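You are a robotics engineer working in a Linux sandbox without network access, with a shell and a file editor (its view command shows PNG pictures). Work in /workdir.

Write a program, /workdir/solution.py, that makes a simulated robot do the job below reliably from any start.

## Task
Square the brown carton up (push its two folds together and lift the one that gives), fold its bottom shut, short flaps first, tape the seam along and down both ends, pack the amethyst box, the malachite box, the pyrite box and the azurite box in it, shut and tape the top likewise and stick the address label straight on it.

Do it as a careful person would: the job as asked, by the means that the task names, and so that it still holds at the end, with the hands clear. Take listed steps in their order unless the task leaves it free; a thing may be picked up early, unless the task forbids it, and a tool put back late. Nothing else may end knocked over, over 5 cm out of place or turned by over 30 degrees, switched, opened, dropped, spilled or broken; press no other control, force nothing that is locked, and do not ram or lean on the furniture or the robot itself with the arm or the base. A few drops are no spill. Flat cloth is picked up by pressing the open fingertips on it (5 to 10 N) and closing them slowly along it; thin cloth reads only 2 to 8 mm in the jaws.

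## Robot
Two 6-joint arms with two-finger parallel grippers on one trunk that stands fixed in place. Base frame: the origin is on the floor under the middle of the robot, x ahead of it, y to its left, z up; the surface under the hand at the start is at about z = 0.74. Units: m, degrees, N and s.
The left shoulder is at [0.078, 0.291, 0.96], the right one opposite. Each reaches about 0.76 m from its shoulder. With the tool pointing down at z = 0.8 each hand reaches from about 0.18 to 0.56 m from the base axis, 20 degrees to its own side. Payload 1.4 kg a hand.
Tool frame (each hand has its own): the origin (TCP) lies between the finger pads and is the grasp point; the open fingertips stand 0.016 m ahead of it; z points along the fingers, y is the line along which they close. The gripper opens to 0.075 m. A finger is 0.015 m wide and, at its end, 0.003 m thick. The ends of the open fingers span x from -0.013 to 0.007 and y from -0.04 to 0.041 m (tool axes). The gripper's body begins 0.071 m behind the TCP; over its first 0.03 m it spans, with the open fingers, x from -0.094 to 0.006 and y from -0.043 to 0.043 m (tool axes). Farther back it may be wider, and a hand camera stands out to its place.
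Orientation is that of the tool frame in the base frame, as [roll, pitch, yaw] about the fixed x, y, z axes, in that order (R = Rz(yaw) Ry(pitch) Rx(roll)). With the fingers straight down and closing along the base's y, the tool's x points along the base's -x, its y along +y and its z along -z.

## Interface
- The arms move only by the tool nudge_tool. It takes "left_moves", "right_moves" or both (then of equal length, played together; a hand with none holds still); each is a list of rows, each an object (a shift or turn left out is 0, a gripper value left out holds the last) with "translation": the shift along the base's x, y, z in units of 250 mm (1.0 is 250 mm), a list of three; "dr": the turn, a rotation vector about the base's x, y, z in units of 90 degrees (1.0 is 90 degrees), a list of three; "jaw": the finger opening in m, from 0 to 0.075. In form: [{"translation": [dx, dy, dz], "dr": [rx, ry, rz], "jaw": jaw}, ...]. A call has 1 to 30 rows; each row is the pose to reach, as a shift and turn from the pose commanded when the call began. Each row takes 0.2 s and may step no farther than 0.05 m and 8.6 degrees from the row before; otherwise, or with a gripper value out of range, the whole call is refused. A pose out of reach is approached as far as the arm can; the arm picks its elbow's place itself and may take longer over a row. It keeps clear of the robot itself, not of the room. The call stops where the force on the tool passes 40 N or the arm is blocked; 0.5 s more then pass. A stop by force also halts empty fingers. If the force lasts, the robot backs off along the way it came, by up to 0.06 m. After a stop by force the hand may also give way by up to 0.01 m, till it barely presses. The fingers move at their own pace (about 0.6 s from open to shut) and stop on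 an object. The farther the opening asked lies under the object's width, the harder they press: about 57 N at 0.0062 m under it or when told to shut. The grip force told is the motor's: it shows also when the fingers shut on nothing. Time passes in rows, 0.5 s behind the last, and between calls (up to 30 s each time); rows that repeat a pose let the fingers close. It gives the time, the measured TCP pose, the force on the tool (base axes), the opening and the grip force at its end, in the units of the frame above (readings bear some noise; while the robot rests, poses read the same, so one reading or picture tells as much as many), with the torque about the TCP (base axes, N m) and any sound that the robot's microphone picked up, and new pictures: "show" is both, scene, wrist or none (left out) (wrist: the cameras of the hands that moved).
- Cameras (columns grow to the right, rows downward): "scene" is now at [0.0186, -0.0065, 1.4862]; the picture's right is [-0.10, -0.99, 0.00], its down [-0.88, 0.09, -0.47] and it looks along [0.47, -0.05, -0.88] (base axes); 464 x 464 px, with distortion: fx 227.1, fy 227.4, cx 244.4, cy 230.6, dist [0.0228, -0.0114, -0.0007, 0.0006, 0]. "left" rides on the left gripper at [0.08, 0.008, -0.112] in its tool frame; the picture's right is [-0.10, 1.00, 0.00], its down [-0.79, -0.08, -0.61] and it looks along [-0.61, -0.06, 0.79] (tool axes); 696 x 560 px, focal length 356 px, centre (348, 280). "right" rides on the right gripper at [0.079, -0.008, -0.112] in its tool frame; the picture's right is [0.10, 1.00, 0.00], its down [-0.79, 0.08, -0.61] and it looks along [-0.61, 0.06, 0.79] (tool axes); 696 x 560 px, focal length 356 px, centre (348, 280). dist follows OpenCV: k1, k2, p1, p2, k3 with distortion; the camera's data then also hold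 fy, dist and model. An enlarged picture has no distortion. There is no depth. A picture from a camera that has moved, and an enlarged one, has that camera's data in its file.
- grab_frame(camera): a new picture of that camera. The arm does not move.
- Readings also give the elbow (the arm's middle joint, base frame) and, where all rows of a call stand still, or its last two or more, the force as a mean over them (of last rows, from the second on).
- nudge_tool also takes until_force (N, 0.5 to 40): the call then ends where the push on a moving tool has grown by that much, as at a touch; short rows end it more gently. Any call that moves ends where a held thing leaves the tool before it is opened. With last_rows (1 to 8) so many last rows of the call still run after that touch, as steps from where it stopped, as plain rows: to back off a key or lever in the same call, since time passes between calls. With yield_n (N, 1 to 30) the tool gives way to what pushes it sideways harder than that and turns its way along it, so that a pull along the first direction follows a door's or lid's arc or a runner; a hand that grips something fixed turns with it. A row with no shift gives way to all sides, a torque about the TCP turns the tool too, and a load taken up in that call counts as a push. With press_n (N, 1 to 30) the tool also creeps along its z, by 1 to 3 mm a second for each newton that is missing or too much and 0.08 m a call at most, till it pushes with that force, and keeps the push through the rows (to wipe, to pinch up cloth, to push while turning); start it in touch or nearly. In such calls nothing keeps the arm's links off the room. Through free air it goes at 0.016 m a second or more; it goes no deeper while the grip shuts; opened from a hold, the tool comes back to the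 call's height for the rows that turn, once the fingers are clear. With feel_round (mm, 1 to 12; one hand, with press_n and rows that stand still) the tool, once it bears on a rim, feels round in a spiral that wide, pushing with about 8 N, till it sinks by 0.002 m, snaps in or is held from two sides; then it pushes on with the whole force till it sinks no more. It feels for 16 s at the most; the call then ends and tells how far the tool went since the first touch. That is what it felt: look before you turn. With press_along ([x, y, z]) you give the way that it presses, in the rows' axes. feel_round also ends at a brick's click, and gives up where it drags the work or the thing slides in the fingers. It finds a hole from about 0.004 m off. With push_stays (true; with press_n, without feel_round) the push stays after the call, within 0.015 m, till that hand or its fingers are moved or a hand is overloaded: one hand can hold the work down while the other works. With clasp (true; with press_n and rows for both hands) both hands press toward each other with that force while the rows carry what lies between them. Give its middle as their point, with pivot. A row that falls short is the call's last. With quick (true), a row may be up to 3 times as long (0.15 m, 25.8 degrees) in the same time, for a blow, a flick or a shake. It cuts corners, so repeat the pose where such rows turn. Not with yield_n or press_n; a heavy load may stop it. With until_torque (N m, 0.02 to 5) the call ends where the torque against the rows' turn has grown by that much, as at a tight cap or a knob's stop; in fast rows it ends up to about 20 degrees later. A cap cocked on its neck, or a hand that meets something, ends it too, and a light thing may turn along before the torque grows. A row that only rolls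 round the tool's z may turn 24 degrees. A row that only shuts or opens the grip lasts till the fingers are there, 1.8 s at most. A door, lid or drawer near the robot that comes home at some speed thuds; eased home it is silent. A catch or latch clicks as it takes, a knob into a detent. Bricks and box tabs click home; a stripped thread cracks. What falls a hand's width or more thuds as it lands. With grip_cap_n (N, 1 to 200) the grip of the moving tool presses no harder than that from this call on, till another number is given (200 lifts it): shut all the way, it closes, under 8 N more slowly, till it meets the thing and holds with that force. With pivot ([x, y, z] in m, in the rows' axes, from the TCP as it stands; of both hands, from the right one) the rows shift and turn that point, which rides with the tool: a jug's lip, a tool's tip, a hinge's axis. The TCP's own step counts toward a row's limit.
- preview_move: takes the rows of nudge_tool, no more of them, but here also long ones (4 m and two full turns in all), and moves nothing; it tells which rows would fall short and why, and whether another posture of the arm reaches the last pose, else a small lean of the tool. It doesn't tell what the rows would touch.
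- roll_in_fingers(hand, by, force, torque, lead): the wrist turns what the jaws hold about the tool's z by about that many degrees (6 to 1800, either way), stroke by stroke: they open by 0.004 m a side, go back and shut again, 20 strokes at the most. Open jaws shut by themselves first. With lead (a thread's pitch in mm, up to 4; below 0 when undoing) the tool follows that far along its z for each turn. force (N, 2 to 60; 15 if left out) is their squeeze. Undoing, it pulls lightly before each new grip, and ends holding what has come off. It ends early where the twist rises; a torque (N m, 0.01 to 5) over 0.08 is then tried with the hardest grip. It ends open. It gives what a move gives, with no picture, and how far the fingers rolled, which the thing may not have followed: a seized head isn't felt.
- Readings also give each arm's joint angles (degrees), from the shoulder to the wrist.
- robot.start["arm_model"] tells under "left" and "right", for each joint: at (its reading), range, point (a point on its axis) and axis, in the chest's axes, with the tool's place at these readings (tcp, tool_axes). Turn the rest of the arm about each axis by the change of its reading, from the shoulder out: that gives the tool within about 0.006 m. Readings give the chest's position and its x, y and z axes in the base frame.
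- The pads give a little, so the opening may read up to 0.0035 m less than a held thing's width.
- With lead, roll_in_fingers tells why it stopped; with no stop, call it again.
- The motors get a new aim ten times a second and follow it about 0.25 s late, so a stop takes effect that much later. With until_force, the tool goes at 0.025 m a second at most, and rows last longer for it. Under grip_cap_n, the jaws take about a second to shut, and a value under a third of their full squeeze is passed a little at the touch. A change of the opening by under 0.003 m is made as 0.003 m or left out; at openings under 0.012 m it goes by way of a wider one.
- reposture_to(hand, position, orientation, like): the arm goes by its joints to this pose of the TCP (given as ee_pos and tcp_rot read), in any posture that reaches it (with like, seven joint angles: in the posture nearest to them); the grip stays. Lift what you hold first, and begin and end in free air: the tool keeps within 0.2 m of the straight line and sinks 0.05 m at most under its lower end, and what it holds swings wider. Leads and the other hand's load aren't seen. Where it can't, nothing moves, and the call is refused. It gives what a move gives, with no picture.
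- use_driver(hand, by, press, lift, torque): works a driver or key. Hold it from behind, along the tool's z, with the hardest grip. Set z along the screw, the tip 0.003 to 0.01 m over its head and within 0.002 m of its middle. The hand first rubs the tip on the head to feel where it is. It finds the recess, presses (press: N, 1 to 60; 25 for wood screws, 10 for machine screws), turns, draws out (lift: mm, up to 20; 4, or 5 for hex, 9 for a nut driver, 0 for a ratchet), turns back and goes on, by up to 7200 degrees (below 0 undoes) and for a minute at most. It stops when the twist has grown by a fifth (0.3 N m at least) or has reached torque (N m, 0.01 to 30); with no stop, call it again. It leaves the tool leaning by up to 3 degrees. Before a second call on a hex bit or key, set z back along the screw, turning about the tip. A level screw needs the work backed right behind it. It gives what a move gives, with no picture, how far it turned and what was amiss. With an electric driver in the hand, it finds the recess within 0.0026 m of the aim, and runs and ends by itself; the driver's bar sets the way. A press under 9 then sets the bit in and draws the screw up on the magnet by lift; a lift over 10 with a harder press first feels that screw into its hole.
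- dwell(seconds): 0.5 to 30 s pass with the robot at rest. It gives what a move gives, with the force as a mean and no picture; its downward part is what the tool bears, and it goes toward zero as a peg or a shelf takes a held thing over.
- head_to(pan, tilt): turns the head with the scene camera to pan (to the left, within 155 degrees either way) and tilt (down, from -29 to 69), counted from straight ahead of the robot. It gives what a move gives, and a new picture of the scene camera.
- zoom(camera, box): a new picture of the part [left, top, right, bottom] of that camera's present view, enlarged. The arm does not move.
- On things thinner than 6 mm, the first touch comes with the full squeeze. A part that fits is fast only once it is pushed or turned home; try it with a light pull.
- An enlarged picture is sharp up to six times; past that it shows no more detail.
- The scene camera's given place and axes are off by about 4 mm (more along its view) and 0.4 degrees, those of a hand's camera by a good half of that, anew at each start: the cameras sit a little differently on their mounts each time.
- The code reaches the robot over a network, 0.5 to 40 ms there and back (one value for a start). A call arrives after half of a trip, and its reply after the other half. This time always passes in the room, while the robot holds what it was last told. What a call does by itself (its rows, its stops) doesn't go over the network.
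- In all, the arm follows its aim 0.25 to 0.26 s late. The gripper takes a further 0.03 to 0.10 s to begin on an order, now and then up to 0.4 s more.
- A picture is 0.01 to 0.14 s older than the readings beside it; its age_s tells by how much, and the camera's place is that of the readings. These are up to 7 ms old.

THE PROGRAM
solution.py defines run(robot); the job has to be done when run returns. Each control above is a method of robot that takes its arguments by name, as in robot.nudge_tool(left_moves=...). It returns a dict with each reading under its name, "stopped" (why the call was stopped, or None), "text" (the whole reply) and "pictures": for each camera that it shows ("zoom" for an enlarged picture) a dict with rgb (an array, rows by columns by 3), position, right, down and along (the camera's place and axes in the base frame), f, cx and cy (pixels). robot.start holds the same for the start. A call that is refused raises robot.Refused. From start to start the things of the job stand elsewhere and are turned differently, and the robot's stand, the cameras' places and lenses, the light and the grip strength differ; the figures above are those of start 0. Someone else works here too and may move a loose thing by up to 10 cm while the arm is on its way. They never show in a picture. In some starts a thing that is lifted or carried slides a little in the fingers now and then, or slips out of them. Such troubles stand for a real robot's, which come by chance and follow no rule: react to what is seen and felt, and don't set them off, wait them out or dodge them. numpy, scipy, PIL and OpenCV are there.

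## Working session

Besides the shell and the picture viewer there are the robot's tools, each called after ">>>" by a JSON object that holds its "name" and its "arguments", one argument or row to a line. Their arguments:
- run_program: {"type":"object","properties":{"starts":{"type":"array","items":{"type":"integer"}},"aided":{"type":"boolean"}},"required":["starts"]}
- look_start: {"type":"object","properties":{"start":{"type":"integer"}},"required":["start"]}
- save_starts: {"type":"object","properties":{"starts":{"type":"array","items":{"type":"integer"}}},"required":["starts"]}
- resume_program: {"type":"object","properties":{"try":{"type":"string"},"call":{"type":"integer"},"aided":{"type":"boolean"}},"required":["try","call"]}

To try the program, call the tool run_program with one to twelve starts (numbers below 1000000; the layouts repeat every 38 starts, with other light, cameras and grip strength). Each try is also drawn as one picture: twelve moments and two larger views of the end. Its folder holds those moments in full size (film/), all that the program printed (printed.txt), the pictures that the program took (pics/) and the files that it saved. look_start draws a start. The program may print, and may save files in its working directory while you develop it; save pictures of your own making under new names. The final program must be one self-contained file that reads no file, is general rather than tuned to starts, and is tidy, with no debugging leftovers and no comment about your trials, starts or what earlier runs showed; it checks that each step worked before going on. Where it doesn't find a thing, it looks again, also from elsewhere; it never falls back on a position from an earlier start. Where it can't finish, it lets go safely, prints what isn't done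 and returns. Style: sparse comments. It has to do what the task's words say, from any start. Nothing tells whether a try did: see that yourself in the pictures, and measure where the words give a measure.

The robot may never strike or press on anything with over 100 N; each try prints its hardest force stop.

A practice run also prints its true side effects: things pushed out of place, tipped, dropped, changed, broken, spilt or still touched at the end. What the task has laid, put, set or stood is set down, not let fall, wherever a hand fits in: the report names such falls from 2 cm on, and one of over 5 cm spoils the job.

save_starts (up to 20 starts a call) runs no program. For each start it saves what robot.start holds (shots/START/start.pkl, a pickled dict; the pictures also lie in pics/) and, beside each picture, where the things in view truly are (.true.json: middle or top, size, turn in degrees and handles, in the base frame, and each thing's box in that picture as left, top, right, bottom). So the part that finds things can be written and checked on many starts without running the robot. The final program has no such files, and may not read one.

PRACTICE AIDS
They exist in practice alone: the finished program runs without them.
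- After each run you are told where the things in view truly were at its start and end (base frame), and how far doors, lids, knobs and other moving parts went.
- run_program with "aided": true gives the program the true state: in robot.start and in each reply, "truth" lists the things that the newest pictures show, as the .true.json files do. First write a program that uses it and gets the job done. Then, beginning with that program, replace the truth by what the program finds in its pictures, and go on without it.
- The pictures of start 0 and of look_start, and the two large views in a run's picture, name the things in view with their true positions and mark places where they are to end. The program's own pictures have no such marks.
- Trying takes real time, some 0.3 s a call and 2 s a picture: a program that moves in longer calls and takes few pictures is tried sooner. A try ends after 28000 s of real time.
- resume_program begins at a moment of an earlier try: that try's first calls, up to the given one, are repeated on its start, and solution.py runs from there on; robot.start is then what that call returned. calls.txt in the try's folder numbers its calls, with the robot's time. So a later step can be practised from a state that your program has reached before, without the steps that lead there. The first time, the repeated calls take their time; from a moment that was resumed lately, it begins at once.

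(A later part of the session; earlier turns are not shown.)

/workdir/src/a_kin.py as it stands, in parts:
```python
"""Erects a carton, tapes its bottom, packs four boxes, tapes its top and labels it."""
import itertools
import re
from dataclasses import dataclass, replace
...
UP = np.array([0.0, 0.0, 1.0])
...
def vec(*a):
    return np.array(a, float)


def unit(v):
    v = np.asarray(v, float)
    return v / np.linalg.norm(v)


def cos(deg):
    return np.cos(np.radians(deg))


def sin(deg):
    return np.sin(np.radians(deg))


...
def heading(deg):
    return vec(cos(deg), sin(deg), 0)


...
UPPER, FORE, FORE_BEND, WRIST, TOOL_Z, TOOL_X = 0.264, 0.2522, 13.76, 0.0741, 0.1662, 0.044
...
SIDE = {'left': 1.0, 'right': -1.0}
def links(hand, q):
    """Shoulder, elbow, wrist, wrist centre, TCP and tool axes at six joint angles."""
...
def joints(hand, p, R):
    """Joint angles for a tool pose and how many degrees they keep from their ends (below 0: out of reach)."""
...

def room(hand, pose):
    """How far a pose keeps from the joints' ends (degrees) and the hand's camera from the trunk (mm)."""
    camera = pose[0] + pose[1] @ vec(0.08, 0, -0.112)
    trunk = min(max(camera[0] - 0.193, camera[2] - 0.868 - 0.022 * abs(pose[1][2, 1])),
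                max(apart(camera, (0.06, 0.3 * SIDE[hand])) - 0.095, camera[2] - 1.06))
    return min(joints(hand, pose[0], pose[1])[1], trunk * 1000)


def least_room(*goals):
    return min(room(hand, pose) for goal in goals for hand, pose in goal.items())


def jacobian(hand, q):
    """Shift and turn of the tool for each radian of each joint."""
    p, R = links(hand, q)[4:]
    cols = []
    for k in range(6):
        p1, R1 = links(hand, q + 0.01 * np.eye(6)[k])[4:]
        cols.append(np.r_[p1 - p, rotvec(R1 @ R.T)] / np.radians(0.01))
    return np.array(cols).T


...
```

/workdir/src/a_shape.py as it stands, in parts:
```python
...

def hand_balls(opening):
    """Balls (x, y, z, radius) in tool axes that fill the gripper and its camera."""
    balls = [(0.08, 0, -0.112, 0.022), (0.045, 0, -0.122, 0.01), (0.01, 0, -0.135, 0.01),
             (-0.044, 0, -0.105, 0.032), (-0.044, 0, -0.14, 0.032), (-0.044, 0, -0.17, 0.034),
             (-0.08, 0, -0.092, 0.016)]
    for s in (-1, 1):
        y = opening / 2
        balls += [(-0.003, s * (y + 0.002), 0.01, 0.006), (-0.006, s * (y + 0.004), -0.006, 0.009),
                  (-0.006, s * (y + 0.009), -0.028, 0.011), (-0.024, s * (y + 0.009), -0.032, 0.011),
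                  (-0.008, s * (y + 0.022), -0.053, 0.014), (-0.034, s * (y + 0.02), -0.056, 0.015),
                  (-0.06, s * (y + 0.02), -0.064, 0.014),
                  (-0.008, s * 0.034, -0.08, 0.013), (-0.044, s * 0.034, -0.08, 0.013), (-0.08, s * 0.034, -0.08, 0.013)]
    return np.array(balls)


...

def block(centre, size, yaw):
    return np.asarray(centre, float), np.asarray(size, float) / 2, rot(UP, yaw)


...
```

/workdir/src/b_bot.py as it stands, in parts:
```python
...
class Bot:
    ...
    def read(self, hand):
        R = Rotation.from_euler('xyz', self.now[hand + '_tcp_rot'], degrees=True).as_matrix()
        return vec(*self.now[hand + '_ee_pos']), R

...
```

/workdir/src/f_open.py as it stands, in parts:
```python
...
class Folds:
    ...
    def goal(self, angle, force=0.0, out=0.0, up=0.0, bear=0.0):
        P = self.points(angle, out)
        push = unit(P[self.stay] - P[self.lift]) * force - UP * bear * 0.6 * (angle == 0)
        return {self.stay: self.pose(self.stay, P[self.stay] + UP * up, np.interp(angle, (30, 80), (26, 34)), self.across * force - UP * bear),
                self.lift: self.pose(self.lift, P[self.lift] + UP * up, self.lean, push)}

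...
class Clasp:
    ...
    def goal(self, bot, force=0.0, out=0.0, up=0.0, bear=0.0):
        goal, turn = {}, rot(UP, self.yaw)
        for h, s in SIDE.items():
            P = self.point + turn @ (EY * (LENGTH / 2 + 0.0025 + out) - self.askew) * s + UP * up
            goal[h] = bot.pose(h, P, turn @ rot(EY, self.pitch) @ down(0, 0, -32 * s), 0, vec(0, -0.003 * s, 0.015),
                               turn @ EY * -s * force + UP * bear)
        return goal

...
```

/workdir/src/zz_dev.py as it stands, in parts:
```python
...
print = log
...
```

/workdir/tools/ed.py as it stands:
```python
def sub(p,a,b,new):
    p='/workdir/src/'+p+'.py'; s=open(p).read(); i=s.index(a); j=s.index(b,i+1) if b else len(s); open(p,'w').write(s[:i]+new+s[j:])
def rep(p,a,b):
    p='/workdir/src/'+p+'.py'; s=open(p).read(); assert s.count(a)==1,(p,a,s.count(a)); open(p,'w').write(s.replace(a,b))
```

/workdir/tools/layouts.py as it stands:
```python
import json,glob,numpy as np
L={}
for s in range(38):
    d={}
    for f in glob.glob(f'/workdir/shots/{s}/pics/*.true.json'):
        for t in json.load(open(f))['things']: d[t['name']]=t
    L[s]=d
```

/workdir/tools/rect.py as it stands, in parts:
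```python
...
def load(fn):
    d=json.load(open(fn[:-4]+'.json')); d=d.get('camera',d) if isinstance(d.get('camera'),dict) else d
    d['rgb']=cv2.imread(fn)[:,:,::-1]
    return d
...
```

```bash
cd /workdir && cat src/j_label.py src/z_run.py src/zz_dev.py; cat tools/ov.sh tools/dry.py
```

```text
# ------------------------------------------------------------------- label

PEELING = ((0, 0.005), (-0.02, 0.012), (-0.045, 0.03), (-0.075, 0.06), (-0.095, 0.1))
LAYING = ((0.02, 0.085), (0.022, 0.07), (0.012, 0.05), (0.004, 0.03), (0, 0.012), (0, 0.006))


def pinching(bot, P, yaw, flip, jaw):
    """The left hand slanting down to P with one finger over the other; flip tells which."""
    return {'left': bot.pose('left', P, frame(heading(yaw) * cos(36) - UP * sin(36), -UP * flip), jaw, vec(-0.003, 0, 0.016))}


def at_label(bot, label, flip, inward, up=0.0, jaw=None):
    return pinching(bot, label.place((inward - LABEL[0] / 2, 0, LABEL_Z + up)), label.yaw, flip, jaw)


def label_place(job, carton, right=0.0, up=0.0):
    """A point over the label's place, between the seam and the carton's front wall."""
    return carton.at(right, 0.02 * job.label_side, up + 0.002)


def laying(job, carton, flip, right, up, jaw=None, twist=0.0):
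    return pinching(job.bot, label_place(job, carton, right - 0.043, up), carton.yaw - 90 - twist, flip, jaw)


def pressing(job, carton, right, up, force=0.0):
    return {'right': job.bot.pose('right', label_place(job, carton, right, up), down(carton.yaw / 2, 10, 25), 0, force=-UP * force)}


def plan_label(job):
    """Where the carton should stand, and the flip of the hand, so that the label can be both taken and laid."""
    bot, others = job.bot, job.blocks(job.carton)
    taking = {flip: [at_label(bot, job.label, flip, *where)['left'] for where in ((-0.035, 0.03, 0.03), (-0.025, 0, 0.03), *PEELING)]
              for flip in (1, -1)}
    reach = {flip: min(room('left', pose) for pose in poses) for flip, poses in taking.items()}
    swept = {flip: bot.sweep(*({'left': pose} for pose in poses)) for flip, poses in taking.items()}

    def margin(carton, flip):
        least = min(reach[flip], 1000 * gap(*swept[flip], carton.blocks()) - 6)
        if least < -8:
            return least
        goals = [laying(job, carton, flip, *where, twist=twist) for where in (LAYING[0], (-0.08, 0.06)) for twist in (-5, 5)]
        least = min(least, least_room(*goals, pressing(job, carton, 0.035, 0.035), pressing(job, carton, -0.04, 0.035)))
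        if carton is job.carton or least < 0:
            return least
        clasp = Clasp(carton.middle, carton.yaw, best_pitch(bot, job.carton, carton))
        return min(least, clasp.reach(bot), 1000 * gap(*bot.sweep(clasp.goal(bot, out=0.03)), others),
                   1000 * gap(level(carton.centre, 0.78)[None], 0.13, others))
    places = [replace(job.carton, centre=job.spot + vec(x, y, 0), yaw=yaw) for x in np.arange(-0.03, 0.1, 0.03)
              for y in np.arange(0, -0.14, -0.025) for yaw in (0, 20, 30) if job.spot[0] + x > job.table_from + 0.08]
    places.sort(key=lambda carton: apart(carton.centre, job.spot) + carton.yaw / 600)
    rated = []
    for plan in itertools.product([job.carton, *places], (1, -1)):
        rated.append((margin(*plan), plan))
        if rated[-1][0] >= min(7, max(reach.values())):
            break
    return max(rated, key=lambda r: r[0])[1]


def take_label(job):
    bot = job.bot

    def at(label, *where):
        return at_label(bot, label, job.label_flip, *where)
    for _ in range(3):
        job.park()
        job.label = job.find('label', find_label, job.label, 0.35)
        there, job.label_flip = plan_label(job)
        print('   plan', mm(there.centre), round(there.yaw), job.label_flip)
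        if there is not job.carton:
            job.spot = level(there.centre)
            straighten(job, there.yaw, 5)
            job.park()
        job.travel(at(job.label, -0.035, 0.03, 0.03))
        bot.go(at(job.label, -0.025, 0.005))
        bot.settle('left')
        seen, score = fit(job.look_from('left'), job.label, 0.018, 10, 0.014)
        print('   label', round(score, 2), mm(seen.centre - job.label.centre), round(seen.yaw - job.label.yaw))
        if score > 0.5:
            break
    else:
        raise Trouble('the label does not stay put')
    bot.go(at(seen, -0.012))
    bot.settle('left')
    bot.go(at(seen, 0.016), step=0.008)
    bot.grip('left', 0, rows=6, grip_cap_n=200)
    job.label_state = 'held'
    bot.go(*[at(seen, *where) for where in PEELING], step=0.01)


def lay_label(job):
    """Lays it along the seam; the right hand presses it on before the left lets go."""
    bot, twist = job.bot, 0.0

    def lay(right, up, jaw=None):
        return laying(job, job.carton, job.label_flip, right, up, jaw, twist)
    job.travel(lay(0.02, 0.09), pace=0.025)
    bot.settle('left')
    job.see_carton()
    job.travel(lay(*LAYING[0]))
    bot.settle('left')
    yaw = held_label_yaw(job.look(job.carton.at(0, 0, 0.05), 0.3), bot.point('left'), job.carton.yaw - 90)
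    if yaw is None:
        job.label_state = 'on its feeder'
        raise Trouble('the label is not in the fingers')
    twist = yaw - job.carton.yaw + 90
    print('   twist', round(twist, 1))
    bot.go(*[lay(*where) for where in LAYING[1:]], step=0.008)
    job.label_state = 'laid'
    press_label(job, 0.035)
    bot.go(lay(0, 0.008, 0.01), hold=3)
    bot.go(lay(-0.04, 0.012), step=0.006)
    bot.go(lay(-0.08, 0.06))


def press_label(job, right):
    job.bot.go({'right': job.bot.shifted('right', UP * 0.05)})
    job.travel(pressing(job, job.carton, right, 0.035))
    job.bot.go(pressing(job, job.carton, right, 0.004), pressing(job, job.carton, right, 0, 5), step=0.012)


def stick_label(job):
    if job.label_state == 'on its feeder':
        take_label(job)
    if job.label_state == 'held':
        lay_label(job)
    job.park('left')
    for right in (0, -0.04):
        press_label(job, right)
    job.bot.go({'right': job.bot.shifted('right', UP * 0.07)})
    job.park()
    label = find_label([job.see_carton()], job.carton.hinge + 0.003)
    print('   stuck', label and (mm(label.centre - job.carton.centre), round(label.yaw - job.carton.yaw)))
    if label is None or apart(label.centre, label_place(job, job.carton)) > 0.035 or abs(wrap(label.yaw - job.carton.yaw + 90, 180)) > 10:
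        raise Trouble('the label is not straight on the carton')


# --------------------------------------------------------------------- run

def try_to(action, *arguments):
    try:
        action(*arguments)
    except Trouble as trouble:
        print(trouble)


def draw_back(job, hand):
    """Takes the push off a hand and brings it clear of the work; it keeps a load."""
    bot = job.bot
    has_gun = hand == 'right' and job.gun_grip is not None
    p, R = bot.read(hand)
    p = p + UP * (0.035 if has_gun else 0.005)
    bot.go({hand: (p, R, None)}, step=0.01)
    if not bot.load[hand] and 0.001 < bot.width(hand) < 0.02 and (hand, job.label_state) != ('left', 'held'):
        bot.grip(hand, 0.03)
    for way in (UP * 0.06,) if has_gun else (R[:, 2] * -0.05, UP * 0.04):
        if p[2] < 1.0 and room(hand, (p + way, R)) > 2:
            p = p + way
            bot.go({hand: (p, R, None)}, step=0.012)


def let_go_safely(job):
    """Sets down what the hands still hold, and parks them."""
    bot = job.bot
    for hand in HANDS:
        if bot.width(hand) < 0.012:
            bot.load[hand] = ()
    if not bot.load['right']:
        job.gun_grip = None
    for hand in HANDS:
        try_to(draw_back, job, hand)
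    for hand in HANDS:
        if hand == 'right' and job.gun_grip is not None:
            try_to(put_gun, job, gun_stand(job))
        elif bot.load[hand]:
            try_to(put_box, job, *job.held_box)
    try_to(job.park)
    try_to(bot.settle, *(hand for hand in HANDS if not bot.load[hand]))


def recover(job):
    let_go_safely(job)
    if job.spot is not None:
        if job.carton.stance != 'flat' or job.others:
            job.recognise()
        job.look_round()


SHUTTING = (('fold the short flaps', fold_short_flaps), ('fold the long flaps', fold_long_flaps), ('tape one end', tape_end),
            ('turn the carton round', turn_round), ('tape the other end', tape_end))
STEPS = (('find the things', survey), ('find the fingertips', calibrate), ('square the carton up', square_up),
         ('stand it bottom up', stand_up), *((f'{what} (bottom)', step) for what, step in SHUTTING),
         ('turn it upright', turn_upright), ('pack the boxes', pack), *((f'{what} (top)', step) for what, step in SHUTTING),
         ('stick the label on', stick_label), ('put the tape gun back', return_gun))


def carry_out(job, what, step):
    for job.attempt in range(5):
        try:
            if job.attempt:
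                recover(job)
            step(job)
            return True
        except Trouble as trouble:
            print(f'{what}: {trouble}')
    return False


def run(robot):
    job = Job(robot)
    for done, (what, step) in enumerate(STEPS):
        if not carry_out(job, what, step):
            let_go_safely(job)
            if job.gun is not None and job.gun_home is not None and step is not return_gun:
                try_to(return_gun, job)
                let_go_safely(job)
            print('Not done: ' + '; '.join(what for what, _ in STEPS[done:]))
            return
    print('All done.')


import pickle, glob, builtins, traceback, os
np.set_printoptions(precision=3, suppress=True, linewidth=200)
def log(*a):
    with open('log.txt', 'a') as f: builtins.print(*a, file=f)
print = log
KNOWN = {}
def truth(b):
    d = {t['name'].replace('brown carton', 'C'): t for t in b.now.get('truth') or []}; KNOWN.update(d); return d
def tcarton(d):
    for a, c in (('C', 'C back wall'), ('C left wall', 'C right wall'), ('C left top flap', 'C right top flap'), ('C left bottom flap', 'C right bottom flap'), ('C front top flap', 'C back top flap'), ('C front bottom flap', 'C back bottom flap')):
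        if a in d and c in d: k = 'pivot' if 'flap' in a else 'centre'; return (vec(*d[a][k]) + vec(*d[c][k])) / 2
def tstate(b):
    d = truth(b); m = tcarton(d); s = '' if m is None else 'C' + mm(m)
    if 'C' in d: s += f" y{d['C']['yaw']:.0f} t{d['C']['tilt']}"
    g = lambda n: f"{d[n]['now']:.0f}" if n in d else '?'
    s += ' W' + g('C left wall')
    for e in ('bottom', 'top'): s += f' {e[0].upper()}' + '/'.join(g(f'C {w} {e} flap') for w in ('left', 'right', 'front', 'back'))
    return s
def inside(b):
    d = truth(b)
    if 'C inside' not in KNOWN: return '?'
    c = KNOWN['C inside']; P = vec(*c.get('centre', c.get('top'))); yaw = wrap(c['yaw'] - 90, 180)
    return ' '.join(f"{n[:3]}{mm((rot(UP, -yaw) @ (vec(*d[n + ' box']['centre']) - level(P))) * vec(1, -1, 1))}y{wrap(d[n + ' box']['yaw'] - yaw, 180):.0f}" for n in BOXES if n + ' box' in d and apart(d[n + ' box']['centre'], P) < 0.12)
def mm(v): return '[' + ' '.join(f'{x*1000:.0f}' for x in v) + ']'
def caller():
    return '<'.join(f.name for f in traceback.extract_stack()[::-1] if f.name[0] not in '<_' and f.name not in ('caller', 'go', 'play', 'run', 'look', 'attempt', 'carry_out'))[:48]
def rollpos(b):
    if JOB.gun_grip is not WORKING: return ''
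    c = JOB.carton; d = b.point('right', WORKING.in_hand(ROLLER)) - c.at(); return 'R' + mm((d @ c.right, d @ c.ahead, d[2]))
_play = Bot.play
def _p(self, paths, **o):
    for h, path in paths.items():
        w = min(path, key=lambda p: room(h, p))
        if room(h, w) < 1.5: log('   !! reach', caller(), h, round(room(h, w)), np.round(joints(h, w[0], w[1])[0]))
    try: _play(self, paths, **o)
    finally:
        with open('moves.txt', 'a') as f: builtins.print(f"{self.now['t']:.0f}", caller()[:30], *[f"{h[0]}{mm(self.point(h))} e{mm(self.read(h)[0]-self.aim[h][0])} w{self.width(h)*1000:.0f}" for h in paths], rollpos(self), tstate(self), self.now.pop('sound', ''), file=f)
Bot.play = _p
_Pic = Picture.__init__
def _pi(self, data, shade=None): _Pic(self, data, shade); self.data = data
Picture.__init__ = _pi
SHOTS = []
def _keep(job, pic, kind):
    os.makedirs('looks', exist_ok=True); b = job.bot
    n = f"looks/{b.now['t']:07.1f}_{len(SHOTS):03d}.pkl"; SHOTS.append(n)
    pickle.dump(dict(data=pic.data, shade=pic.shade, who=caller(), kind=kind, now={k: v for k, v in b.now.items() if k not in ('pictures', 'text')},
                     offset={h: v.copy() for h, v in b.offset.items()}, things=freeze(dict(carton=job.carton, gun=job.gun, label=job.label, **job.boxes))), open(n, 'wb'))
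    return pic
def freeze(o):
    if isinstance(o, Thing): return ('THING', type(o).__name__, dict(o.__dict__))
    if isinstance(o, Picture): return ('PIC', o.data)
    if isinstance(o, dict): return {k: freeze(v) for k, v in o.items()}
    return o
def thaw(o):
    if isinstance(o, tuple) and len(o) and isinstance(o[0], str) and o[0] == 'THING': return globals()[o[1]](**{k: v for k, v in o[2].items() if k != 'front'})
    if isinstance(o, tuple) and len(o) and isinstance(o[0], str) and o[0] == 'PIC': return Picture(o[1])
    if isinstance(o, dict): return {k: thaw(v) for k, v in o.items()}
    return o
_look, _lookf, _see = Job.look, Job.look_from, Job.see_carton
Job.look = lambda self, *a: _keep(self, _look(self, *a), 'scene')
Job.look_from = lambda self, h: _keep(self, _lookf(self, h), h)
_fc = fit_carton
def fit_carton(pic, guess, wide):
    r, sc = _fc(pic, guess, wide); b = JOB.bot; m = tcarton(truth(b))
    e = '' if r is None or m is None else mm((r.centre + KNOWN.get('cam', 0) - m)[:2])
    log(f"  {b.now['t']:.0f} see {caller()[11:].replace('see_carton<', '')[:26]}", r and f'{r.stance[:2]}{mm(r.centre[:2])} y{r.yaw:.0f} s{r.skew:.0f}', f'sc{sc:.2f} err{e}', tstate(b))
    return r, sc
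def _key(b): return (round(b.now['t'], 1), *b.now['left_ee_pos'], *b.now['right_ee_pos'])
def run(robot):
    global JOB
    job = JOB = Job(robot); b = job.bot; first = 0
    if b.now['t'] > 1:
        for fn in sorted(glob.glob('/workdir/runs/*/ck_*.pkl'))[::-1]:
            ck = pickle.load(open(fn, 'rb'))
            if abs(ck['key'][0] - b.now['t']) < 0.35 and np.allclose(ck['key'][1:], _key(b)[1:], atol=0.0012):
                job.__dict__.update(thaw(ck['job'])); b.__dict__.update(ck['bot']); KNOWN.update(ck['known']); first = ck['i']; log('resumed', fn); break
        else: log('NO CHECKPOINT'); return
    for i, (what, step) in enumerate(STEPS):
        if i < first: continue
        pickle.dump(dict(key=_key(b), i=i, known=KNOWN, job=freeze({k: v for k, v in job.__dict__.items() if k not in ('robot', 'bot', 'held_box')}),
                         bot={k: v for k, v in b.__dict__.items() if k not in ('robot', 'now')}), open(f'ck_{i:02d}.pkl', 'wb'))
        if i >= LAST: break
        log(f"== {i} {step.__name__} t={b.now['t']}")
        try:
            if not carry_out(job, '  TROUBLE', step): let_go_safely(job); raise Trouble('gave up')
        except Exception as e:
            log('FAILED', repr(e) if isinstance(e, Trouble) else traceback.format_exc()[-900:]); log(tstate(b)); job.look((0.42, -0.1, 0.8), 0.8); return
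        if i == 0 and b.now.get('truth'):
            d = truth(b); es = [vec(*d[n + ' box']['centre']) - k.centre for n, k in job.boxes.items() if n + ' box' in d]
            KNOWN['cam'] = level(np.mean(es, axis=0)) if es else np.zeros(3)
            if CHEAT:
                for h in HANDS: b.offset[h] = KNOWN['cam'].copy()
            log('  cam', mm(KNOWN['cam'][:2]), 'flat', mm(job.carton.centre[:2]), round(job.carton.yaw), job.carton.turned, 'spot', mm(job.spot[:2]), 'edge', round(job.table_from, 2), 'gun', mm(job.gun.centre[:2]), round(job.gun.yaw))
        if step is calibrate: log('  offsets', *[mm(b.offset[h]) for h in HANDS])
    log('end', b.now['t'], tstate(b))
LAST = 99; CHEAT = False
#!/bin/bash
# ov.sh RUN : troubles per start
for d in /workdir/runs/$1_start*; do echo "#### ${d##*/}"; grep -E "^==|TROUBLE|FAILED|^end|!!|Traceback|Error|^[a-z]" $d/log.txt | awk '/^==/{h=$2" "$3" "$4;next}{if(h!=""){print "  ["h"]";h=""} print}' | cut -c1-170; done
# dry.py [starts]: whole job on a perfect robot without pictures; reports poses near the limits and arms that touch things or each other
import sys,glob,pickle,traceback,re as _re,builtins,time
args=sys.argv[1:]; sys.argv=sys.argv[:1]
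src=''.join(open(f).read() for f in sorted(glob.glob('/workdir/src/*.py')) if 'zz_' not in f)
src=src.replace('raise Trouble(f\'there is no free','RAISE(f\'there is no free').replace("raise Trouble('the tape gun is out","RAISE('the tape gun is out").replace('raise Trouble(f\'the {name} box cannot','RAISE(f\'the {name} box cannot').replace("raise Trouble('there is no room","RAISE('there is no room")
src=src.replace('raise Trouble(','(').replace("            give_up(","            (").replace("        give_up(","        (").replace('folds.floor = felt','pass')
src=_re.sub(r"\n *print\('   .*","",src).replace("if bot.point('left', GRIP_AT)[2] - seen","if 1 or bot.point('left', GRIP_AT)[2] - seen")
exec(src); np.set_printoptions(precision=3,suppress=True,linewidth=200)
exec(open('/workdir/tools/jobs.py').read())
def RAISE(s): raise Trouble(s)
def who(): return '<'.join(f.name for f in traceback.extract_stack()[::-1] if f.name[0] not in '<_' and f.name not in ('who','go','play','main','note_bad'))[:44]
BAD={}
def note_bad(kind,v,*more):
    k=kind+' '+who()
    if k not in BAD or v<BAD[k][0]: BAD[k]=(round(float(v)),*more)
TRUE={}
_loaded=loaded
def _play(self,paths,**o):
    n=len(next(iter(paths.values())))
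    for h,path in paths.items():
        w=min(path,key=lambda p:room(h,p))
        if room(h,w)<1: note_bad('reach '+h,room(h,w),np.round(joints(h,w[0],w[1])[0]).astype(int).tolist())
    if 'travel' in who():
        for i in range(0,n,2):
            b={h:self.balls(h,paths[h][i] if h in paths else self.aim[h]) for h in HANDS}
            d=(np.linalg.norm(b['left'][0][:,None]-b['right'][0],axis=2)-b['left'][1][:,None]-b['right'][1]).min()
            if d<0.005: note_bad('arms',d*1000)
            for h in paths:
                g=gap(*b[h],JOB.label.blocks()[1:]+[k for t in JOB.boxes.values() for k in t.blocks()])
                if g<-0.001: note_bad('touch '+h,g*1000)
    for h,path in paths.items():
        self.aim[h]=path[-1][:2]
        for p in path:
            if p[2] is not None: self.now[h+'_width']=p[2]
Bot.play=_play; Bot.read=lambda s,h: s.aim[h] if hasattr(s,'aim') else (links(h,PARK)[4:]); Bot.wait=lambda s,t:None
Job.turn_head=Job.look=Job.look_from=lambda *a:None
def _see(s,*o,**st): s.carton=replace(s.carton,**st); s.others=[]
Job.see_carton=_see; Job.look_round=lambda s:s.park(); Job.boxes_stay=lambda s:True; Job.find=lambda s,n,f,last,span:last
fit=lambda pic,t,*a:(t,1); fit_rim=fit; shows_box=lies_inside=wall_is_taped=lambda *a:True; flap_stands=lambda *a:False; seam_is_taped=lambda p,c,pl:len(pl)>2
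find_roller=lambda pic,P:P; held_label_yaw=lambda p,P,y:y; find_label=lambda *a:Label(JOB.carton.centre,-90)
find_bias=lambda *a:np.zeros(3)
class P0:
    light=yellow=np.zeros((4,4))
    def shows(s,P,*a): return np.ones(len(P),bool)
    def sample(s,im,P): return np.ones(len(P))
Job.look=lambda *a:P0()
EDGE=pickle.load(open('/workdir/tools/edges.pkl','rb'))
def main(s,seed):
    global JOB
    job=JOB=mkjob(s); r=np.random.default_rng(seed); BAD.clear(); job.table_from=EDGE[s]+r.uniform(-0.012,0.012)
    cam=vec(*r.uniform(-0.012,0.012,2),0)
    for n in job.boxes: job.boxes[n]=replace(job.boxes[n],centre=job.boxes[n].centre-cam)
    job.carton=replace(job.carton,centre=job.carton.centre-cam); job.label=replace(job.label,centre=job.label.centre-cam)
    job.bot.offset={h:cam+vec(*r.uniform(-0.006,0.006,2),0) for h in HANDS}
    job.gun=job.gun_home=Gun(vec(EDGE[s]+r.uniform(0.2,0.28),r.uniform(-0.53,-0.41),0),r.uniform(-15,35)); job.label_side=-1 if job.carton.turned else 1
    job.spot=work_spot(job); t=time.time(); head=f'{s} edge {EDGE[s]} spot {np.round(job.spot[:2],2)}'
    for what,step in STEPS[2:]:
        try: step(job)
        except Trouble as e: print(head,'TROUBLE',what,e); break
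    print(head,f'{time.time()-t:.0f}s',*[f'\n     {k} {v}' for k,v in BAD.items()],flush=True)
for s in map(int,args or range(38)): main(s%38,s)
```

```bash
cd /workdir && ls -t /tmp/*.py tools/*.py | head -20; python3 -c "
import pickle
d=pickle.load(open('/tmp/fe.pkl','rb'))
print(type(d), len(d))
for x in d: print(type(x), len(x), x[0])
"; cat tools/ed.py tools/ck.py tools/vis.py tools/show.py tools/jobs.py
```

```text
/tmp/q.py
/tmp/probe.py
/tmp/e.py
/tmp/lab.py
/tmp/a.py
tools/dry.py
tools/data.py
tools/show.py
/tmp/pt3.py
/tmp/pt2.py
/tmp/pt.py
/tmp/sw3.py
/tmp/sw2.py
/tmp/sw.py
/tmp/pr.py
/tmp/v.py
tools/ed.py
/tmp/x.py
/tmp/r.py
/tmp/b.py
<class 'tuple'> 2
<class 'list'> 139 ('left', 0.0, (array([0.23261397, 0.25203179, 0.93611021]), array([[-0.921033  ,  0.22823404,  0.31560646],
       [ 0.36476767,  0.78953228,  0.49354162],
       [-0.13653848,  0.56969115, -0.81043768]])))
<class 'list'> 195 ('left', 0.0, (array([0.24621898, 0.26126041, 0.90022742]), array([[-0.23210568, -0.69969424,  0.67568848],
       [-0.58594568, -0.45389699, -0.67130111],
       [ 0.77639849, -0.55172955, -0.30463075]])))
def sub(p,a,b,new):
    p='/workdir/src/'+p+'.py'; s=open(p).read(); i=s.index(a); j=s.index(b,i+1) if b else len(s); open(p,'w').write(s[:i]+new+s[j:])
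def rep(p,a,b):
    p='/workdir/src/'+p+'.py'; s=open(p).read(); assert s.count(a)==1,(p,a,s.count(a)); open(p,'w').write(s.replace(a,b))
#!/usr/bin/env python3
# ck.py RUN : call numbers at which the steps begin
import sys,re
d='/workdir/runs/'+sys.argv[1]; calls=[(int(l.split()[0]),float(l.split()[1])) for l in open(d+'/calls.txt') if l[:1].isdigit()]
out=[]
for l in open(d+'/log.txt'):
    m=re.match(r'== (\d+) (\w+) t=([\d.]+)',l)
    if m and float(m[3])>0: t=float(m[3]); out.append(f"{m[1]} {m[2]}:{max((c for c in calls if abs(c[1]-t)<=min(abs(k[1]-t) for k in calls)+1e-6),key=lambda c:c[0])[0]}")
print(' | '.join(out),'| last',calls[-1])
import glob,pickle,time,sys,json
exec(''.join(open(f).read() for f in sorted(glob.glob('/workdir/src/[a-x]*.py'))))
np.set_printoptions(precision=4,suppress=True,linewidth=200)
def draw(pic,things,k=1.0,pitch=0.006):
    im=cv2.resize(np.clip(pic.rgb,0,255).astype('u1'),None,fx=k,fy=k,interpolation=cv2.INTER_CUBIC)
    for t in things:
        if t is None: continue
        for u,v in pic.pixel(t.place(outline(pic,t,pitch)[0])): cv2.circle(im,(int(((u+.5)*k-.5)*8),int(((v+.5)*k-.5)*8)),5,(0,255,255),-1,cv2.LINE_AA,3)
    return im
def sheet(ims,cols,w=None,fn='/tmp/m.png'):
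    h0,w0=ims[0].shape[:2]; w=w or w0; ims=[cv2.resize(i,(w,w*h0//w0),interpolation=cv2.INTER_AREA) for i in ims]
    while len(ims)%cols: ims.append(ims[0]*0)
    cv2.imwrite(fn,np.vstack([np.hstack(ims[i:i+cols]) for i in range(0,len(ims),cols)])[:,:,::-1])
# show.py RUN pattern [indices...] : saved looks with the believed things drawn in
import sys
exec(open('/workdir/tools/vis.py').read())
def thaw(o): return globals()[o[1]](**{k:v for k,v in o[2].items() if k not in('swing','front')}) if o else None
def looks(run,pat=''):
    out=[]
    for f in sorted(glob.glob(f'/workdir/runs/{run}/looks/*.pkl')):
        d=pickle.load(open(f,'rb'))
        if pat in d['kind']+' '+d['who']: d['pic']=Picture(d['data'],d['shade']); d['things']={k:thaw(v) for k,v in d['things'].items()}; d['f']=f[-15:-4]; out.append(d)
    return out
if __name__=='__main__' and len(sys.argv)>1:
    ls=looks(sys.argv[1],sys.argv[2]); print(len(ls)); ls=[ls[int(i)] for i in sys.argv[3:]] or ls
    print([(d['f'],d['who'][:14]) for d in ls])
    ims=[cv2.resize(draw(d['pic'],[] if os.environ.get('P') else d['things'].values()),(560,500)) for d in ls] if (os:=__import__('os')) else 0
    sheet(ims,min(3,len(ims)),int(os.environ.get('W',460)))
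# exec after vis.py: mkjob(s) = offline Job of a layout (from the saved starts)
import os
exec(open('/workdir/tools/layouts.py').read())
class FakeRobot:
    def __init__(s,st): s.start=st
GUNS=pickle.load(open('/workdir/tools/guns.pkl','rb')) if os.path.exists('/workdir/tools/guns.pkl') else {}
def mkjob(s):
    st=pickle.load(open(f'/workdir/shots/{s}/start.pkl','rb')); job=Job(FakeRobot(st)); d=L[s]
    job.boxes={n:Box(level(d[n+' box']['centre']),wrap(d[n+' box']['yaw'],180)) for n in BOXES}
    t=d['address label']; job.label=Label(level(t['centre']),t['yaw']+90)
    w=d['brown carton back wall']; B=vec(*w['pivot']); u=unit(level(vec(*w['centre'])-B))
    turned=bool(u[1]<0); job.carton=Carton(level(B+u*0.175),yaw_of(u*(-1 if turned else 1))-90,'flat',turned)
    if s in GUNS: job.gun=job.gun_home=Gun(*GUNS[s])
    job.table_from = min(c[0] - np.abs(R[0]) @ half for c, half, R in job.blocks(job.label))
    if job.gun: job.spot=work_spot(job)
    return job
```

```bash
cd /workdir && tools/ov.sh 093
```

```text
#### 093_start0
  [5 fold_long_flaps t=193.1]
  TROUBLE: a move fell short
   !! reach travel<travel<park<try_to<let_go_safely<recover right -7 [-52.   2. 127.  77.  64.  -9.]
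a move fell short
a move fell short
  TROUBLE: a move fell short
   !! reach draw_back<try_to<let_go_safely<recover right 1 [-44.   4. 135.  87.  44.   9.]
  TROUBLE: a move fell short
  TROUBLE: a move ended early: stopped in row 18 (right hand): the force on the tool passed its limit at 66 N (the readings are from after the stop); the commanded pose i
  TROUBLE: a move fell short
FAILED Trouble('gave up')
#### 093_start10
  [2 square_up t=13.1]
  TROUBLE: a move ended early: stopped in row 5 (left hand): the held thing left the tool; the commanded pose is now the measured one
a box slipped from the fingers
  [4 fold_short_flaps t=156.3]
  TROUBLE: a move ended early: stopped in row 1 (left hand): the held thing left the tool; the commanded pose is now the measured one
a move ended early: stopped in row 5 (left hand): the held thing left the tool; the commanded pose is now the measured one
a box slipped from the fingers
  TROUBLE: not found: pyrite
a box slipped from the fingers
  TROUBLE: not found: pyrite
a box slipped from the fingers
  TROUBLE: not found: pyrite
a box slipped from the fingers
  TROUBLE: not found: pyrite
a box slipped from the fingers
FAILED Trouble('gave up')
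#### 093_start14
  [10 pack t=631.2]
  TROUBLE: a box does not go into the carton
  [13 tape_end t=1013.0]
  TROUBLE: a move ended early: stopped in row 1 (right hand): the held thing left the tool; the commanded pose is now the measured one
  TROUBLE: not found: tape gun
  TROUBLE: not found: tape gun
  TROUBLE: not found: tape gun
  TROUBLE: not found: tape gun
FAILED Trouble('gave up')
#### 093_start17
  [2 square_up t=13.5]
  TROUBLE: a move ended early: stopped in row 7 (right hand): the held thing left the tool; the commanded pose is now the measured one
a box slipped from the fingers
  TROUBLE: something lies under the fingers
  TROUBLE: something lies under the fingers
   !! reach push_open<square_up left 0 [ 27.  24. 137.   4.  68.  36.]
   !! reach push_open<square_up left 0 [ 27.  26. 137.   2.  68.  36.]
   !! reach push_open<square_up left 1 [ 28.  29. 137.  -1.  69.  37.]
   !! reach push_open<square_up left -2 [ 23.  21. 141.  -0.  61.  34.]
  [3 stand_up t=316.4]
  TROUBLE: a move fell short
  TROUBLE: a move fell short
  TROUBLE: a move fell short
  TROUBLE: a move fell short
  TROUBLE: a move fell short
FAILED Trouble('gave up')
#### 093_start2
  [17 return_gun t=1155.6]
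   !! reach take_gun<move_gun<return_gun right 1 [-30.  71.  30.  70.  68. -72.]
end 1175.5  y-87 t90 W? B?/?/?/? T?/?/?/?
#### 093_start21
  [5 fold_long_flaps t=251.1]
  TROUBLE: a long flap still stands up
  [16 stick_label t=1225.5]
  TROUBLE: the label is not in the fingers
  [17 return_gun t=1311.1]
end 1330.9 C[396 -112 790] y-88 t90 W? B?/?/?/90 T?/101/?/91
#### 093_start25
  [3 stand_up t=121.7]
  TROUBLE: a move fell short
  TROUBLE: a move fell short
  TROUBLE: a move fell short
  TROUBLE: a move fell short
  TROUBLE: a move fell short
FAILED Trouble('gave up')
#### 093_start33
  [6 tape_end t=238.3]
  TROUBLE: a move fell short
  TROUBLE: a move ended early: stopped in row 16 (right hand): the held thing left the tool; the commanded pose is now the measured one
  [15 tape_end t=1095.6]
  TROUBLE: the tape did not take
  [17 return_gun t=1395.9]
end 1415.0  y-95 t90 W? B?/?/?/? T?/99/?/?
#### 093_start34
  [17 return_gun t=1123.5]
end 1144.5 C[438 -112 790] y-91 t90 W? B?/?/?/? T?/102/?/?
#### 093_start5
  [16 stick_label t=1124.2]
  TROUBLE: the label is not in the fingers
  TROUBLE: the label is not in the fingers
  TROUBLE: the label is not in the fingers
  TROUBLE: the label is not in the fingers
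  TROUBLE: the label is not in the fingers
FAILED Trouble('gave up')
#### 093_start7
  [2 square_up t=14.3]
  TROUBLE: a move ended early: stopped in row 5 (right hand): the held thing left the tool; the commanded pose is now the measured one
a box slipped from the fingers
  TROUBLE: the pyrite box is not in the fingers
a box slipped from the fingers
  TROUBLE: the pyrite box is not in the fingers
a box slipped from the fingers
  TROUBLE: the pyrite box is not in the fingers
a box slipped from the fingers
  TROUBLE: a move ended early: stopped in row 1 (left hand): the force on the tool passed its limit at 54 N (the readings are from after the stop); the commanded pose is 
a box slipped from the fingers
FAILED Trouble('gave up')
#### 093_start8
  [17 return_gun t=1177.0]
end 1197.2  W? B?/?/?/? T?/100/?/?
```

```bash
cd /workdir && cat > /tmp/e.py <<'EOF'
exec(open('/workdir/tools/ed.py').read())
sub('a_kin','def room(hand, pose):','def jacobian(','')
rep('a_kin','import itertools\n','import functools\nimport itertools\n')
rep('a_shape','def hand_balls(opening):','@functools.lru_cache(maxsize=64)\ndef hand_balls(opening):')
rep('a_shape','''def block(centre, size, yaw):''','''def room(hand, pose):
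    """How far a pose keeps from the joints' ends (degrees) and from the robot's platform and shoulder (mm)."""
    p, R, opening = (*pose, None)[:3]
    q, spare = joints(hand, p, R)
    if spare < -10 or min(p[0], p[0] - 0.2 * R[0, 2]) > 0.3:
        return spare
    pitch, out = q[1:4].sum(), heading(-SIDE[hand] * q[0])
    wrist = p - R @ vec(TOOL_X, 0, TOOL_Z) + 0.055 * (UP * sin(pitch) - out * cos(pitch))
    balls = hand_balls(0.04 if opening is None else opening)
    (x, y, z), radii = np.vstack([p + balls[:, :3] @ R.T, wrist]).T, np.append(balls[:, 3], 0.043)
    platform = np.maximum(x - 0.165, z - 0.854) - radii
    shoulder = np.maximum(np.hypot(x - 0.06, y - 0.3 * SIDE[hand]) - 0.07, z - 1.02)[0] - radii[0]
    return min(spare, 1000 * min(platform.min(), shoulder))


def least_room(*goals):
    return min(room(hand, pose) for goal in goals for hand, pose in goal.items())


def block(centre, size, yaw):''')
EOF
python3 /tmp/e.py; cat > /tmp/q.py <<'EOF'
import sys; sys.argv=sys.argv[:1]
exec(open('/workdir/tools/vis.py').read())
free,edge=pickle.load(open('/tmp/fe.pkl','rb'))
def wb(hand,p,R):
    _, elbow, wrist, centre = links(hand, joints(hand, p, R)[0])[:4]
    across = unit(np.cross(UP, centre - vec(0.06, 0.3 * SIDE[hand], 0)))
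    front = np.cross(unit(centre - wrist), across)
    q=joints(hand,p,R)[0]; pitch, out = q[1:4].sum(), heading(-SIDE[hand] * q[0])
    return centre + front * 0.055, p - R @ vec(TOOL_X, 0, TOOL_Z) + 0.055 * (UP * sin(pitch) - out * cos(pitch))
for h,j,(p,R) in free[:3]+edge[-3:]: print(h,j,*wb(h,p,R))
f=np.array([room(h,(p,R,j)) for h,j,(p,R) in free]); e=np.array([room(h,(p,R,j)) for h,j,(p,R) in edge])
print('free',np.percentile(f,[0,2,5,10,25,50]).round(1)); print('edge',np.percentile(e,[0,5,25,50,75,90,95,100]).round(1))
t=time.time()
for _ in range(10):
    for h,j,(p,R) in edge: room(h,(p,R,j))
print((time.time()-t)/1950*1e6,'us')
t=time.time()
for _ in range(10):
    for h,j,(p,R) in edge: joints(h,p,R)
print((time.time()-t)/1950*1e6,'us')
EOF
python3 /tmp/q.py
```

```text
left 0.0 [0.2611 0.1172 1.0702] [0.2611 0.1172 1.0702]
right 0.0 [ 0.3007 -0.1142  1.0494] [ 0.3007 -0.1142  1.0494]
left 0.0 [0.2739 0.1949 1.0672] [0.2739 0.1949 1.0672]
left 0.0 [0.2535 0.1436 0.9508] [0.2535 0.1436 0.9508]
right 0.0 [ 0.3276 -0.1514  0.7778] [ 0.3276 -0.1514  0.7778]
left 0.0 [0.3527 0.301  0.861 ] [0.3527 0.301  0.861 ]
free [-27.3 -16.8  -6.    0.8   4.   11.9]
edge [-35.9 -18.9  -6.2   0.6   9.4  18.5  21.7  30.6]
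52.252916189340446 us
28.18462176200671 us
```

```bash
cd /workdir && cat > /tmp/q.py <<'EOF'
import sys; sys.argv=sys.argv[:1]
exec(open('/workdir/tools/vis.py').read())
free,edge=pickle.load(open('/tmp/fe.pkl','rb'))
def parts(hand,p,R,j):
    q, spare = joints(hand, p, R)
    pitch, out = q[1:4].sum(), heading(-SIDE[hand] * q[0])
    wrist = p - R @ vec(TOOL_X, 0, TOOL_Z) + 0.055 * (UP * sin(pitch) - out * cos(pitch))
    balls = hand_balls(j)
    (x, y, z), radii = np.vstack([p + balls[:, :3] @ R.T, wrist]).T, np.append(balls[:, 3], 0.043)
    pl = np.maximum(x - 0.165, z - 0.854) - radii
    sh = np.hypot(x - 0.06, y - 0.3 * SIDE[hand])[0]
    return spare, pl.min()*1000, pl.argmin(), sh*1000, z[0]*1000, x[0]*1000
print('free')
for h,j,(p,R) in free:
    r=room(h,(p,R,j))
    if r<-3: print(h,j,round(r),np.round(parts(h,p,R,j)))
print('edge')
for h,j,(p,R) in edge:
    r=room(h,(p,R,j))
    if r>10: print(h,j,round(r),np.round(parts(h,p,R,j)))
EOF
python3 /tmp/q.py
```

```text
free
left 0.0 -17 [  22.   27.   17.   75. 1017.  135.]
right 0.075 -15 [ 17.  16.  17.  77. 944. 135.]
right 0.0 -4 [ 30.  -4.  27. 128. 906. 132.]
right 0.075 -5 [  9.  46.   0.  87. 922. 127.]
left 0.075 -18 [ 11.  25.   0.  74. 901. 122.]
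right 0.075 -17 [ 18.  57.   8.  75. 941. 115.]
right 0.0 -27 [  29.   68.    7.   57. 1015.   76.]
right 0.075 -6 [ 13.  -6.  12. 255. 986. 218.]
right 0.0 -7 [ 20.  -7.  17. 170. 958. 190.]
right 0.075 -8 [ 22.  97.  17.  84. 987. 122.]
edge
right 0.0 24 [ 41.  24.   7. 339. 984. 192.]
left 0.0 10 [ 10.  14.  26. 247. 976. 306.]
left 0.0 16 [ 37.  16.  26. 262. 900. 321.]
left 0.0 20 [ 28.  20.  24. 166. 900. 170.]
right 0.0 23 [ 23.  25.  21. 135. 915. 156.]
right 0.0 21 [ 41.  21.  26. 188. 913. 244.]
right 0.075 15 [ 15.  40.   7. 140. 961. 170.]
right 0.0 21 [ 26.  21.  21. 181. 893. 233.]
left 0.0 20 [  20.   84.   26.  138. 1088.  155.]
right 0.0 12 [ 28.  12.   7. 313. 887. 236.]
right 0.0 15 [  32.   15.    7.  180. 1014.  189.]
left 0.0 26 [  26.   96.   17.  153. 1084.  143.]
right 0.0 18 [ 43.  18.  26. 163. 964. 173.]
right 0.0 19 [ 28.  19.  24. 150. 936. 191.]
right 0.0 27 [ 40.  27.  20. 184. 994. 191.]
right 0.0 23 [ 25.  23.  18. 277. 898. 266.]
left 0.0 12 [ 26.  12.  17. 106. 951. 166.]
right 0.0 11 [ 11.  13.  14. 171. 975. 171.]
left 0.0 23 [  23.   53.   18.  188. 1051.  246.]
left 0.0 27 [ 39.  27.   7. 362. 856. 297.]
left 0.0 18 [ 20.  18.  26. 207. 864. 249.]
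left 0.0 13 [ 13.  23.  21. 217. 944. 260.]
left 0.075 11 [ 22.  11.  26. 274. 913. 334.]
right 0.075 16 [  16.   63.    7.  114. 1074.  173.]
right 0.075 21 [  21.   67.    7.  121. 1003.   52.]
left 0.0 20 [ 25.  20.  14. 159. 868. 219.]
left 0.075 14 [  14.  116.    7.  240. 1129.  145.]
left 0.075 22 [ 22.  49.   7. 139. 970. 161.]
right 0.075 15 [  15.   76.   13.  104. 1092.   99.]
right 0.0 13 [ 17.  13.  23. 248. 931. 306.]
left 0.075 21 [  21.   68.   17.  126. 1005.   79.]
left 0.0 21 [  21.   77.   17.  165. 1077.  169.]
left 0.075 11 [ 18.  11.  16. 277. 895. 337.]
left 0.0 25 [ 56.  25.  11. 254. 823. 249.]
left 0.0 13 [ 34.  13.  25. 140. 991. 198.]
right 0.0 22 [ 45.  22.   7. 268. 964. 157.]
right 0.075 12 [ 19.  12.  13. 287. 911. 346.]
right 0.0 13 [ 13.  17.  16. 234. 954. 287.]
left 0.0 13 [ 23.  13.  14. 144. 916. 204.]
left 0.0 15 [ 25.  15.  17. 191. 971. 208.]
left 0.0 14 [ 26.  14.  13. 322. 937. 283.]
left 0.0 15 [  15.   42.    7.  204. 1036.  262.]
left 0.0 16 [  16.   41.   26.  158. 1060.  195.]
left 0.0 14 [  17.   14.   17.  115. 1019.  175.]
left 0.0 31 [ 36.  31.  17. 223. 930. 251.]
```

```bash
cd /workdir && cat > /tmp/e.py <<'EOF'
exec(open('/workdir/tools/ed.py').read())
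rep('a_shape','''    shoulder = np.maximum(np.hypot(x - 0.06, y - 0.3 * SIDE[hand]) - 0.07, z - 1.02)[0] - radii[0]
    return min(spare, 1000 * min(platform.min(), shoulder))
''','''    shoulder = np.maximum(np.hypot(x - 0.06, y - 0.3 * SIDE[hand]) - 0.063, z - 0.985) - radii
    return min(spare, 1000 * platform.min(), 1000 * shoulder.min())
''')
rep('a_shape','''    platform = np.maximum(x - 0.165, z - 0.854) - radii
''','''    platform = np.maximum(x - 0.168, z - 0.854) - radii
''')
EOF
python3 /tmp/e.py; grep -h "short by" -r runs/093_start*/calls.txt | head -5 | cut -c1-600; ls runs/093_start33; grep -rn "out of reach" runs/093_start33/*.txt | head -3 | cut -c1-700
```

```text
calls.txt
ck_00.pkl
ck_01.pkl
ck_02.pkl
ck_03.pkl
ck_04.pkl
ck_05.pkl
ck_06.pkl
ck_07.pkl
ck_08.pkl
ck_09.pkl
ck_10.pkl
ck_11.pkl
ck_12.pkl
ck_13.pkl
ck_14.pkl
ck_15.pkl
ck_16.pkl
ck_17.pkl
film
film.png
log.txt
looks
moves.txt
pics
printed.txt
solution.py
```

```bash
cd /workdir && grep -rl "out of reach" runs/09[0-4]* 2>/dev/null | grep -v solution.py | head -5; python3 - <<'EOF'
import pickle,glob
seen=set()
for s in (0,17,25,33):
    for f in sorted(glob.glob(f'/workdir/runs/093_start{s}/looks/*.pkl')):
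        d=pickle.load(open(f,'rb'))
        for k,v in d['now'].items():
            if 'reach' in k and (k,str(v)) not in seen: seen.add((k,str(v))); print(s,d['now']['t'],repr(k),repr(v))
EOF
grep -n "" runs/093_start33/log.txt | sed -n 20,50p | cut -c1-200
```

```text
runs/090_start20/looks/01011.1_094.pkl
runs/090_start20/log.txt
runs/090_start4/looks/00948.9_087.pkl
runs/090_start4/log.txt
runs/092_start25/looks/00729.2_076.pkl
0 217.6 'right hand out of reach, approached as far as the arm can' "row 1 (row 1: the arm would meet the robot's body; short by 0.012 m and 4.0 degrees)"
0 234.3 'right hand out of reach, approached as far as the arm can' 'row 2 (row 2: joint 4 at its end (1 is at the shoulder); short by 0.035 m and 0.0 degrees)'
0 250.5 'right hand out of reach, approached as far as the arm can' "row 21 (row 21: the arm would meet the robot's body; short by 0.007 m and 8.0 degrees)"
0 281.0 'right hand out of reach, approached as far as the arm can' "row 21 (row 21: the arm would meet the robot's body; short by 0.006 m and 7.0 degrees)"
17 341.0 'left hand out of reach, approached as far as the arm can' "row 3 (row 3: the arm would meet the robot's body; short by 0.005 m and 0.0 degrees)"
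17 389.0 'left hand out of reach, approached as far as the arm can' "row 4 (row 4: the arm would meet the robot's body; short by 0.012 m and 0.0 degrees)"
17 436.6 'left hand out of reach, approached as far as the arm can' "row 4 (row 4: the arm would meet the robot's body; short by 0.01 m and 0.0 degrees)"
25 145.3 'left hand out of reach, approached as far as the arm can' "row 4 (row 4: the arm would meet the robot's body; short by 0.005 m and 0.0 degrees)"
25 218.4 'left hand out of reach, approached as far as the arm can' "row 4 (row 4: the arm would meet the robot's body; short by 0.009 m and 0.0 degrees)"
25 242.9 'left hand out of reach, approached as far as the arm can' "row 4 (row 4: the arm would meet the robot's body; short by 0.007 m and 0.0 degrees)"
33 352.0 'right hand out of reach, approached as far as the arm can' "row 1 (row 1: the arm can't take that pose from this posture; short by 0.0 m and 3.0 degrees)"
20:   rim 2 0.11
21:== 6 tape_end t=238.3
22:   gun 0.67 [17 -7 -2] 0
23:   gun 0.77 [-15 -16 -2] 2
24:  274 see stroke<tape_end bo[405 -68] y-2 s-3 sc0.47 err[-1 2] C[401 -73 859] y-92 t90 W? B101/100/43/45 T?/-0/?/?
25:  287 see stroke<tape_end bo[405 -70] y-1 s-3 sc0.44 err[1 -1] C[399 -72 859] y-92 t90 W87 B101/100/88/91 T?/?/?/1
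26:   touch [49 48 37 31 28 28]
27:   roller [14 -9 0] [7 -4 12]
28:  TROUBLE: a move fell short
29:  352 see recognise<recover bo[406 -71] y-1 s-3 sc0.47 err  y-92 t90 W? B?/102/?/? T?/-0/?/?
30:  352 see recognise<recover bo[406 -70] y-1 s-3 sc0.48 err  y-92 t90 W? B?/102/?/? T?/-0/?/?
31:  352 see recognise<recover bo[409 -68] y0 s-3 sc0.39 err  y-92 t90 W? B?/102/?/? T?/-0/?/?
32:   gun 0.76 [-1 -11 -3] 2
33:  TROUBLE: a move ended early: stopped in row 16 (right hand): the held thing left the tool; the commanded pose is now the measured one
34:  379 see recognise<recover bo[406 -70] y-1 s-3 sc0.46 err  y-92 t90 W? B?/102/?/? T?/-0/?/?
35:  379 see recognise<recover bo[406 -70] y-1 s-3 sc0.47 err  y-92 t90 W? B?/102/?/? T?/-0/?/?
36:  379 see recognise<recover bo[409 -68] y0 s-3 sc0.38 err  y-92 t90 W? B?/102/?/? T?/-0/?/?
37:   gun 0.69 [5 -5 4] 0
38:   gun 0.77 [8 10 -6] 2
39:   gun 0.78 [-10 -13 -2] 2
40:  442 see stroke<tape_end bo[406 -70] y-1 s-3 sc0.47 err[-0 -1] C[401 -72 859] y-92 t90 W? B101/102/89/91 T?/-0/?/?
41:  454 see stroke<tape_end bo[405 -71] y-1 s-3 sc0.43 err[1 -1] C[399 -73 859] y-91 t90 W87 B101/102/89/91 T0/?/?/?
42:   touch [49 47 37 31 27 26 26]
43:   roller [13 -8 0] [7 -4 11]
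44:  522 see end_is_taped<tape_end bo[404 -71] y-0 s-3 sc0.47 err  y-91 t90 W? B?/102/?/? T?/-0/?/?
45:   wall 0.004 -0.014 .################################........................
46:   seam 0.46 0.49 0.51 0.53 0.54 0.56 0.58 0.6
47:== 7 turn_round t=521.5
48:  528 see hover<turn_round bo[405 -68] y-3 s-3 sc0.43 err[2 2] C[398 -73 859] y-91 t90 W87 B101/102/90/91 T?/?/-0/2
49:  545 see recognise<turn_round bo[407 -54] y-1 s-3 sc0.52 err  y89 t90 W87 B100/?/?/? T0/?/?/?
50:  545 see taped_yaw<turn_round bo[407 -54] y-0 s-3 sc0.53 err  y89 t90 W87 B100/?/?/? T0/?/?/?
```

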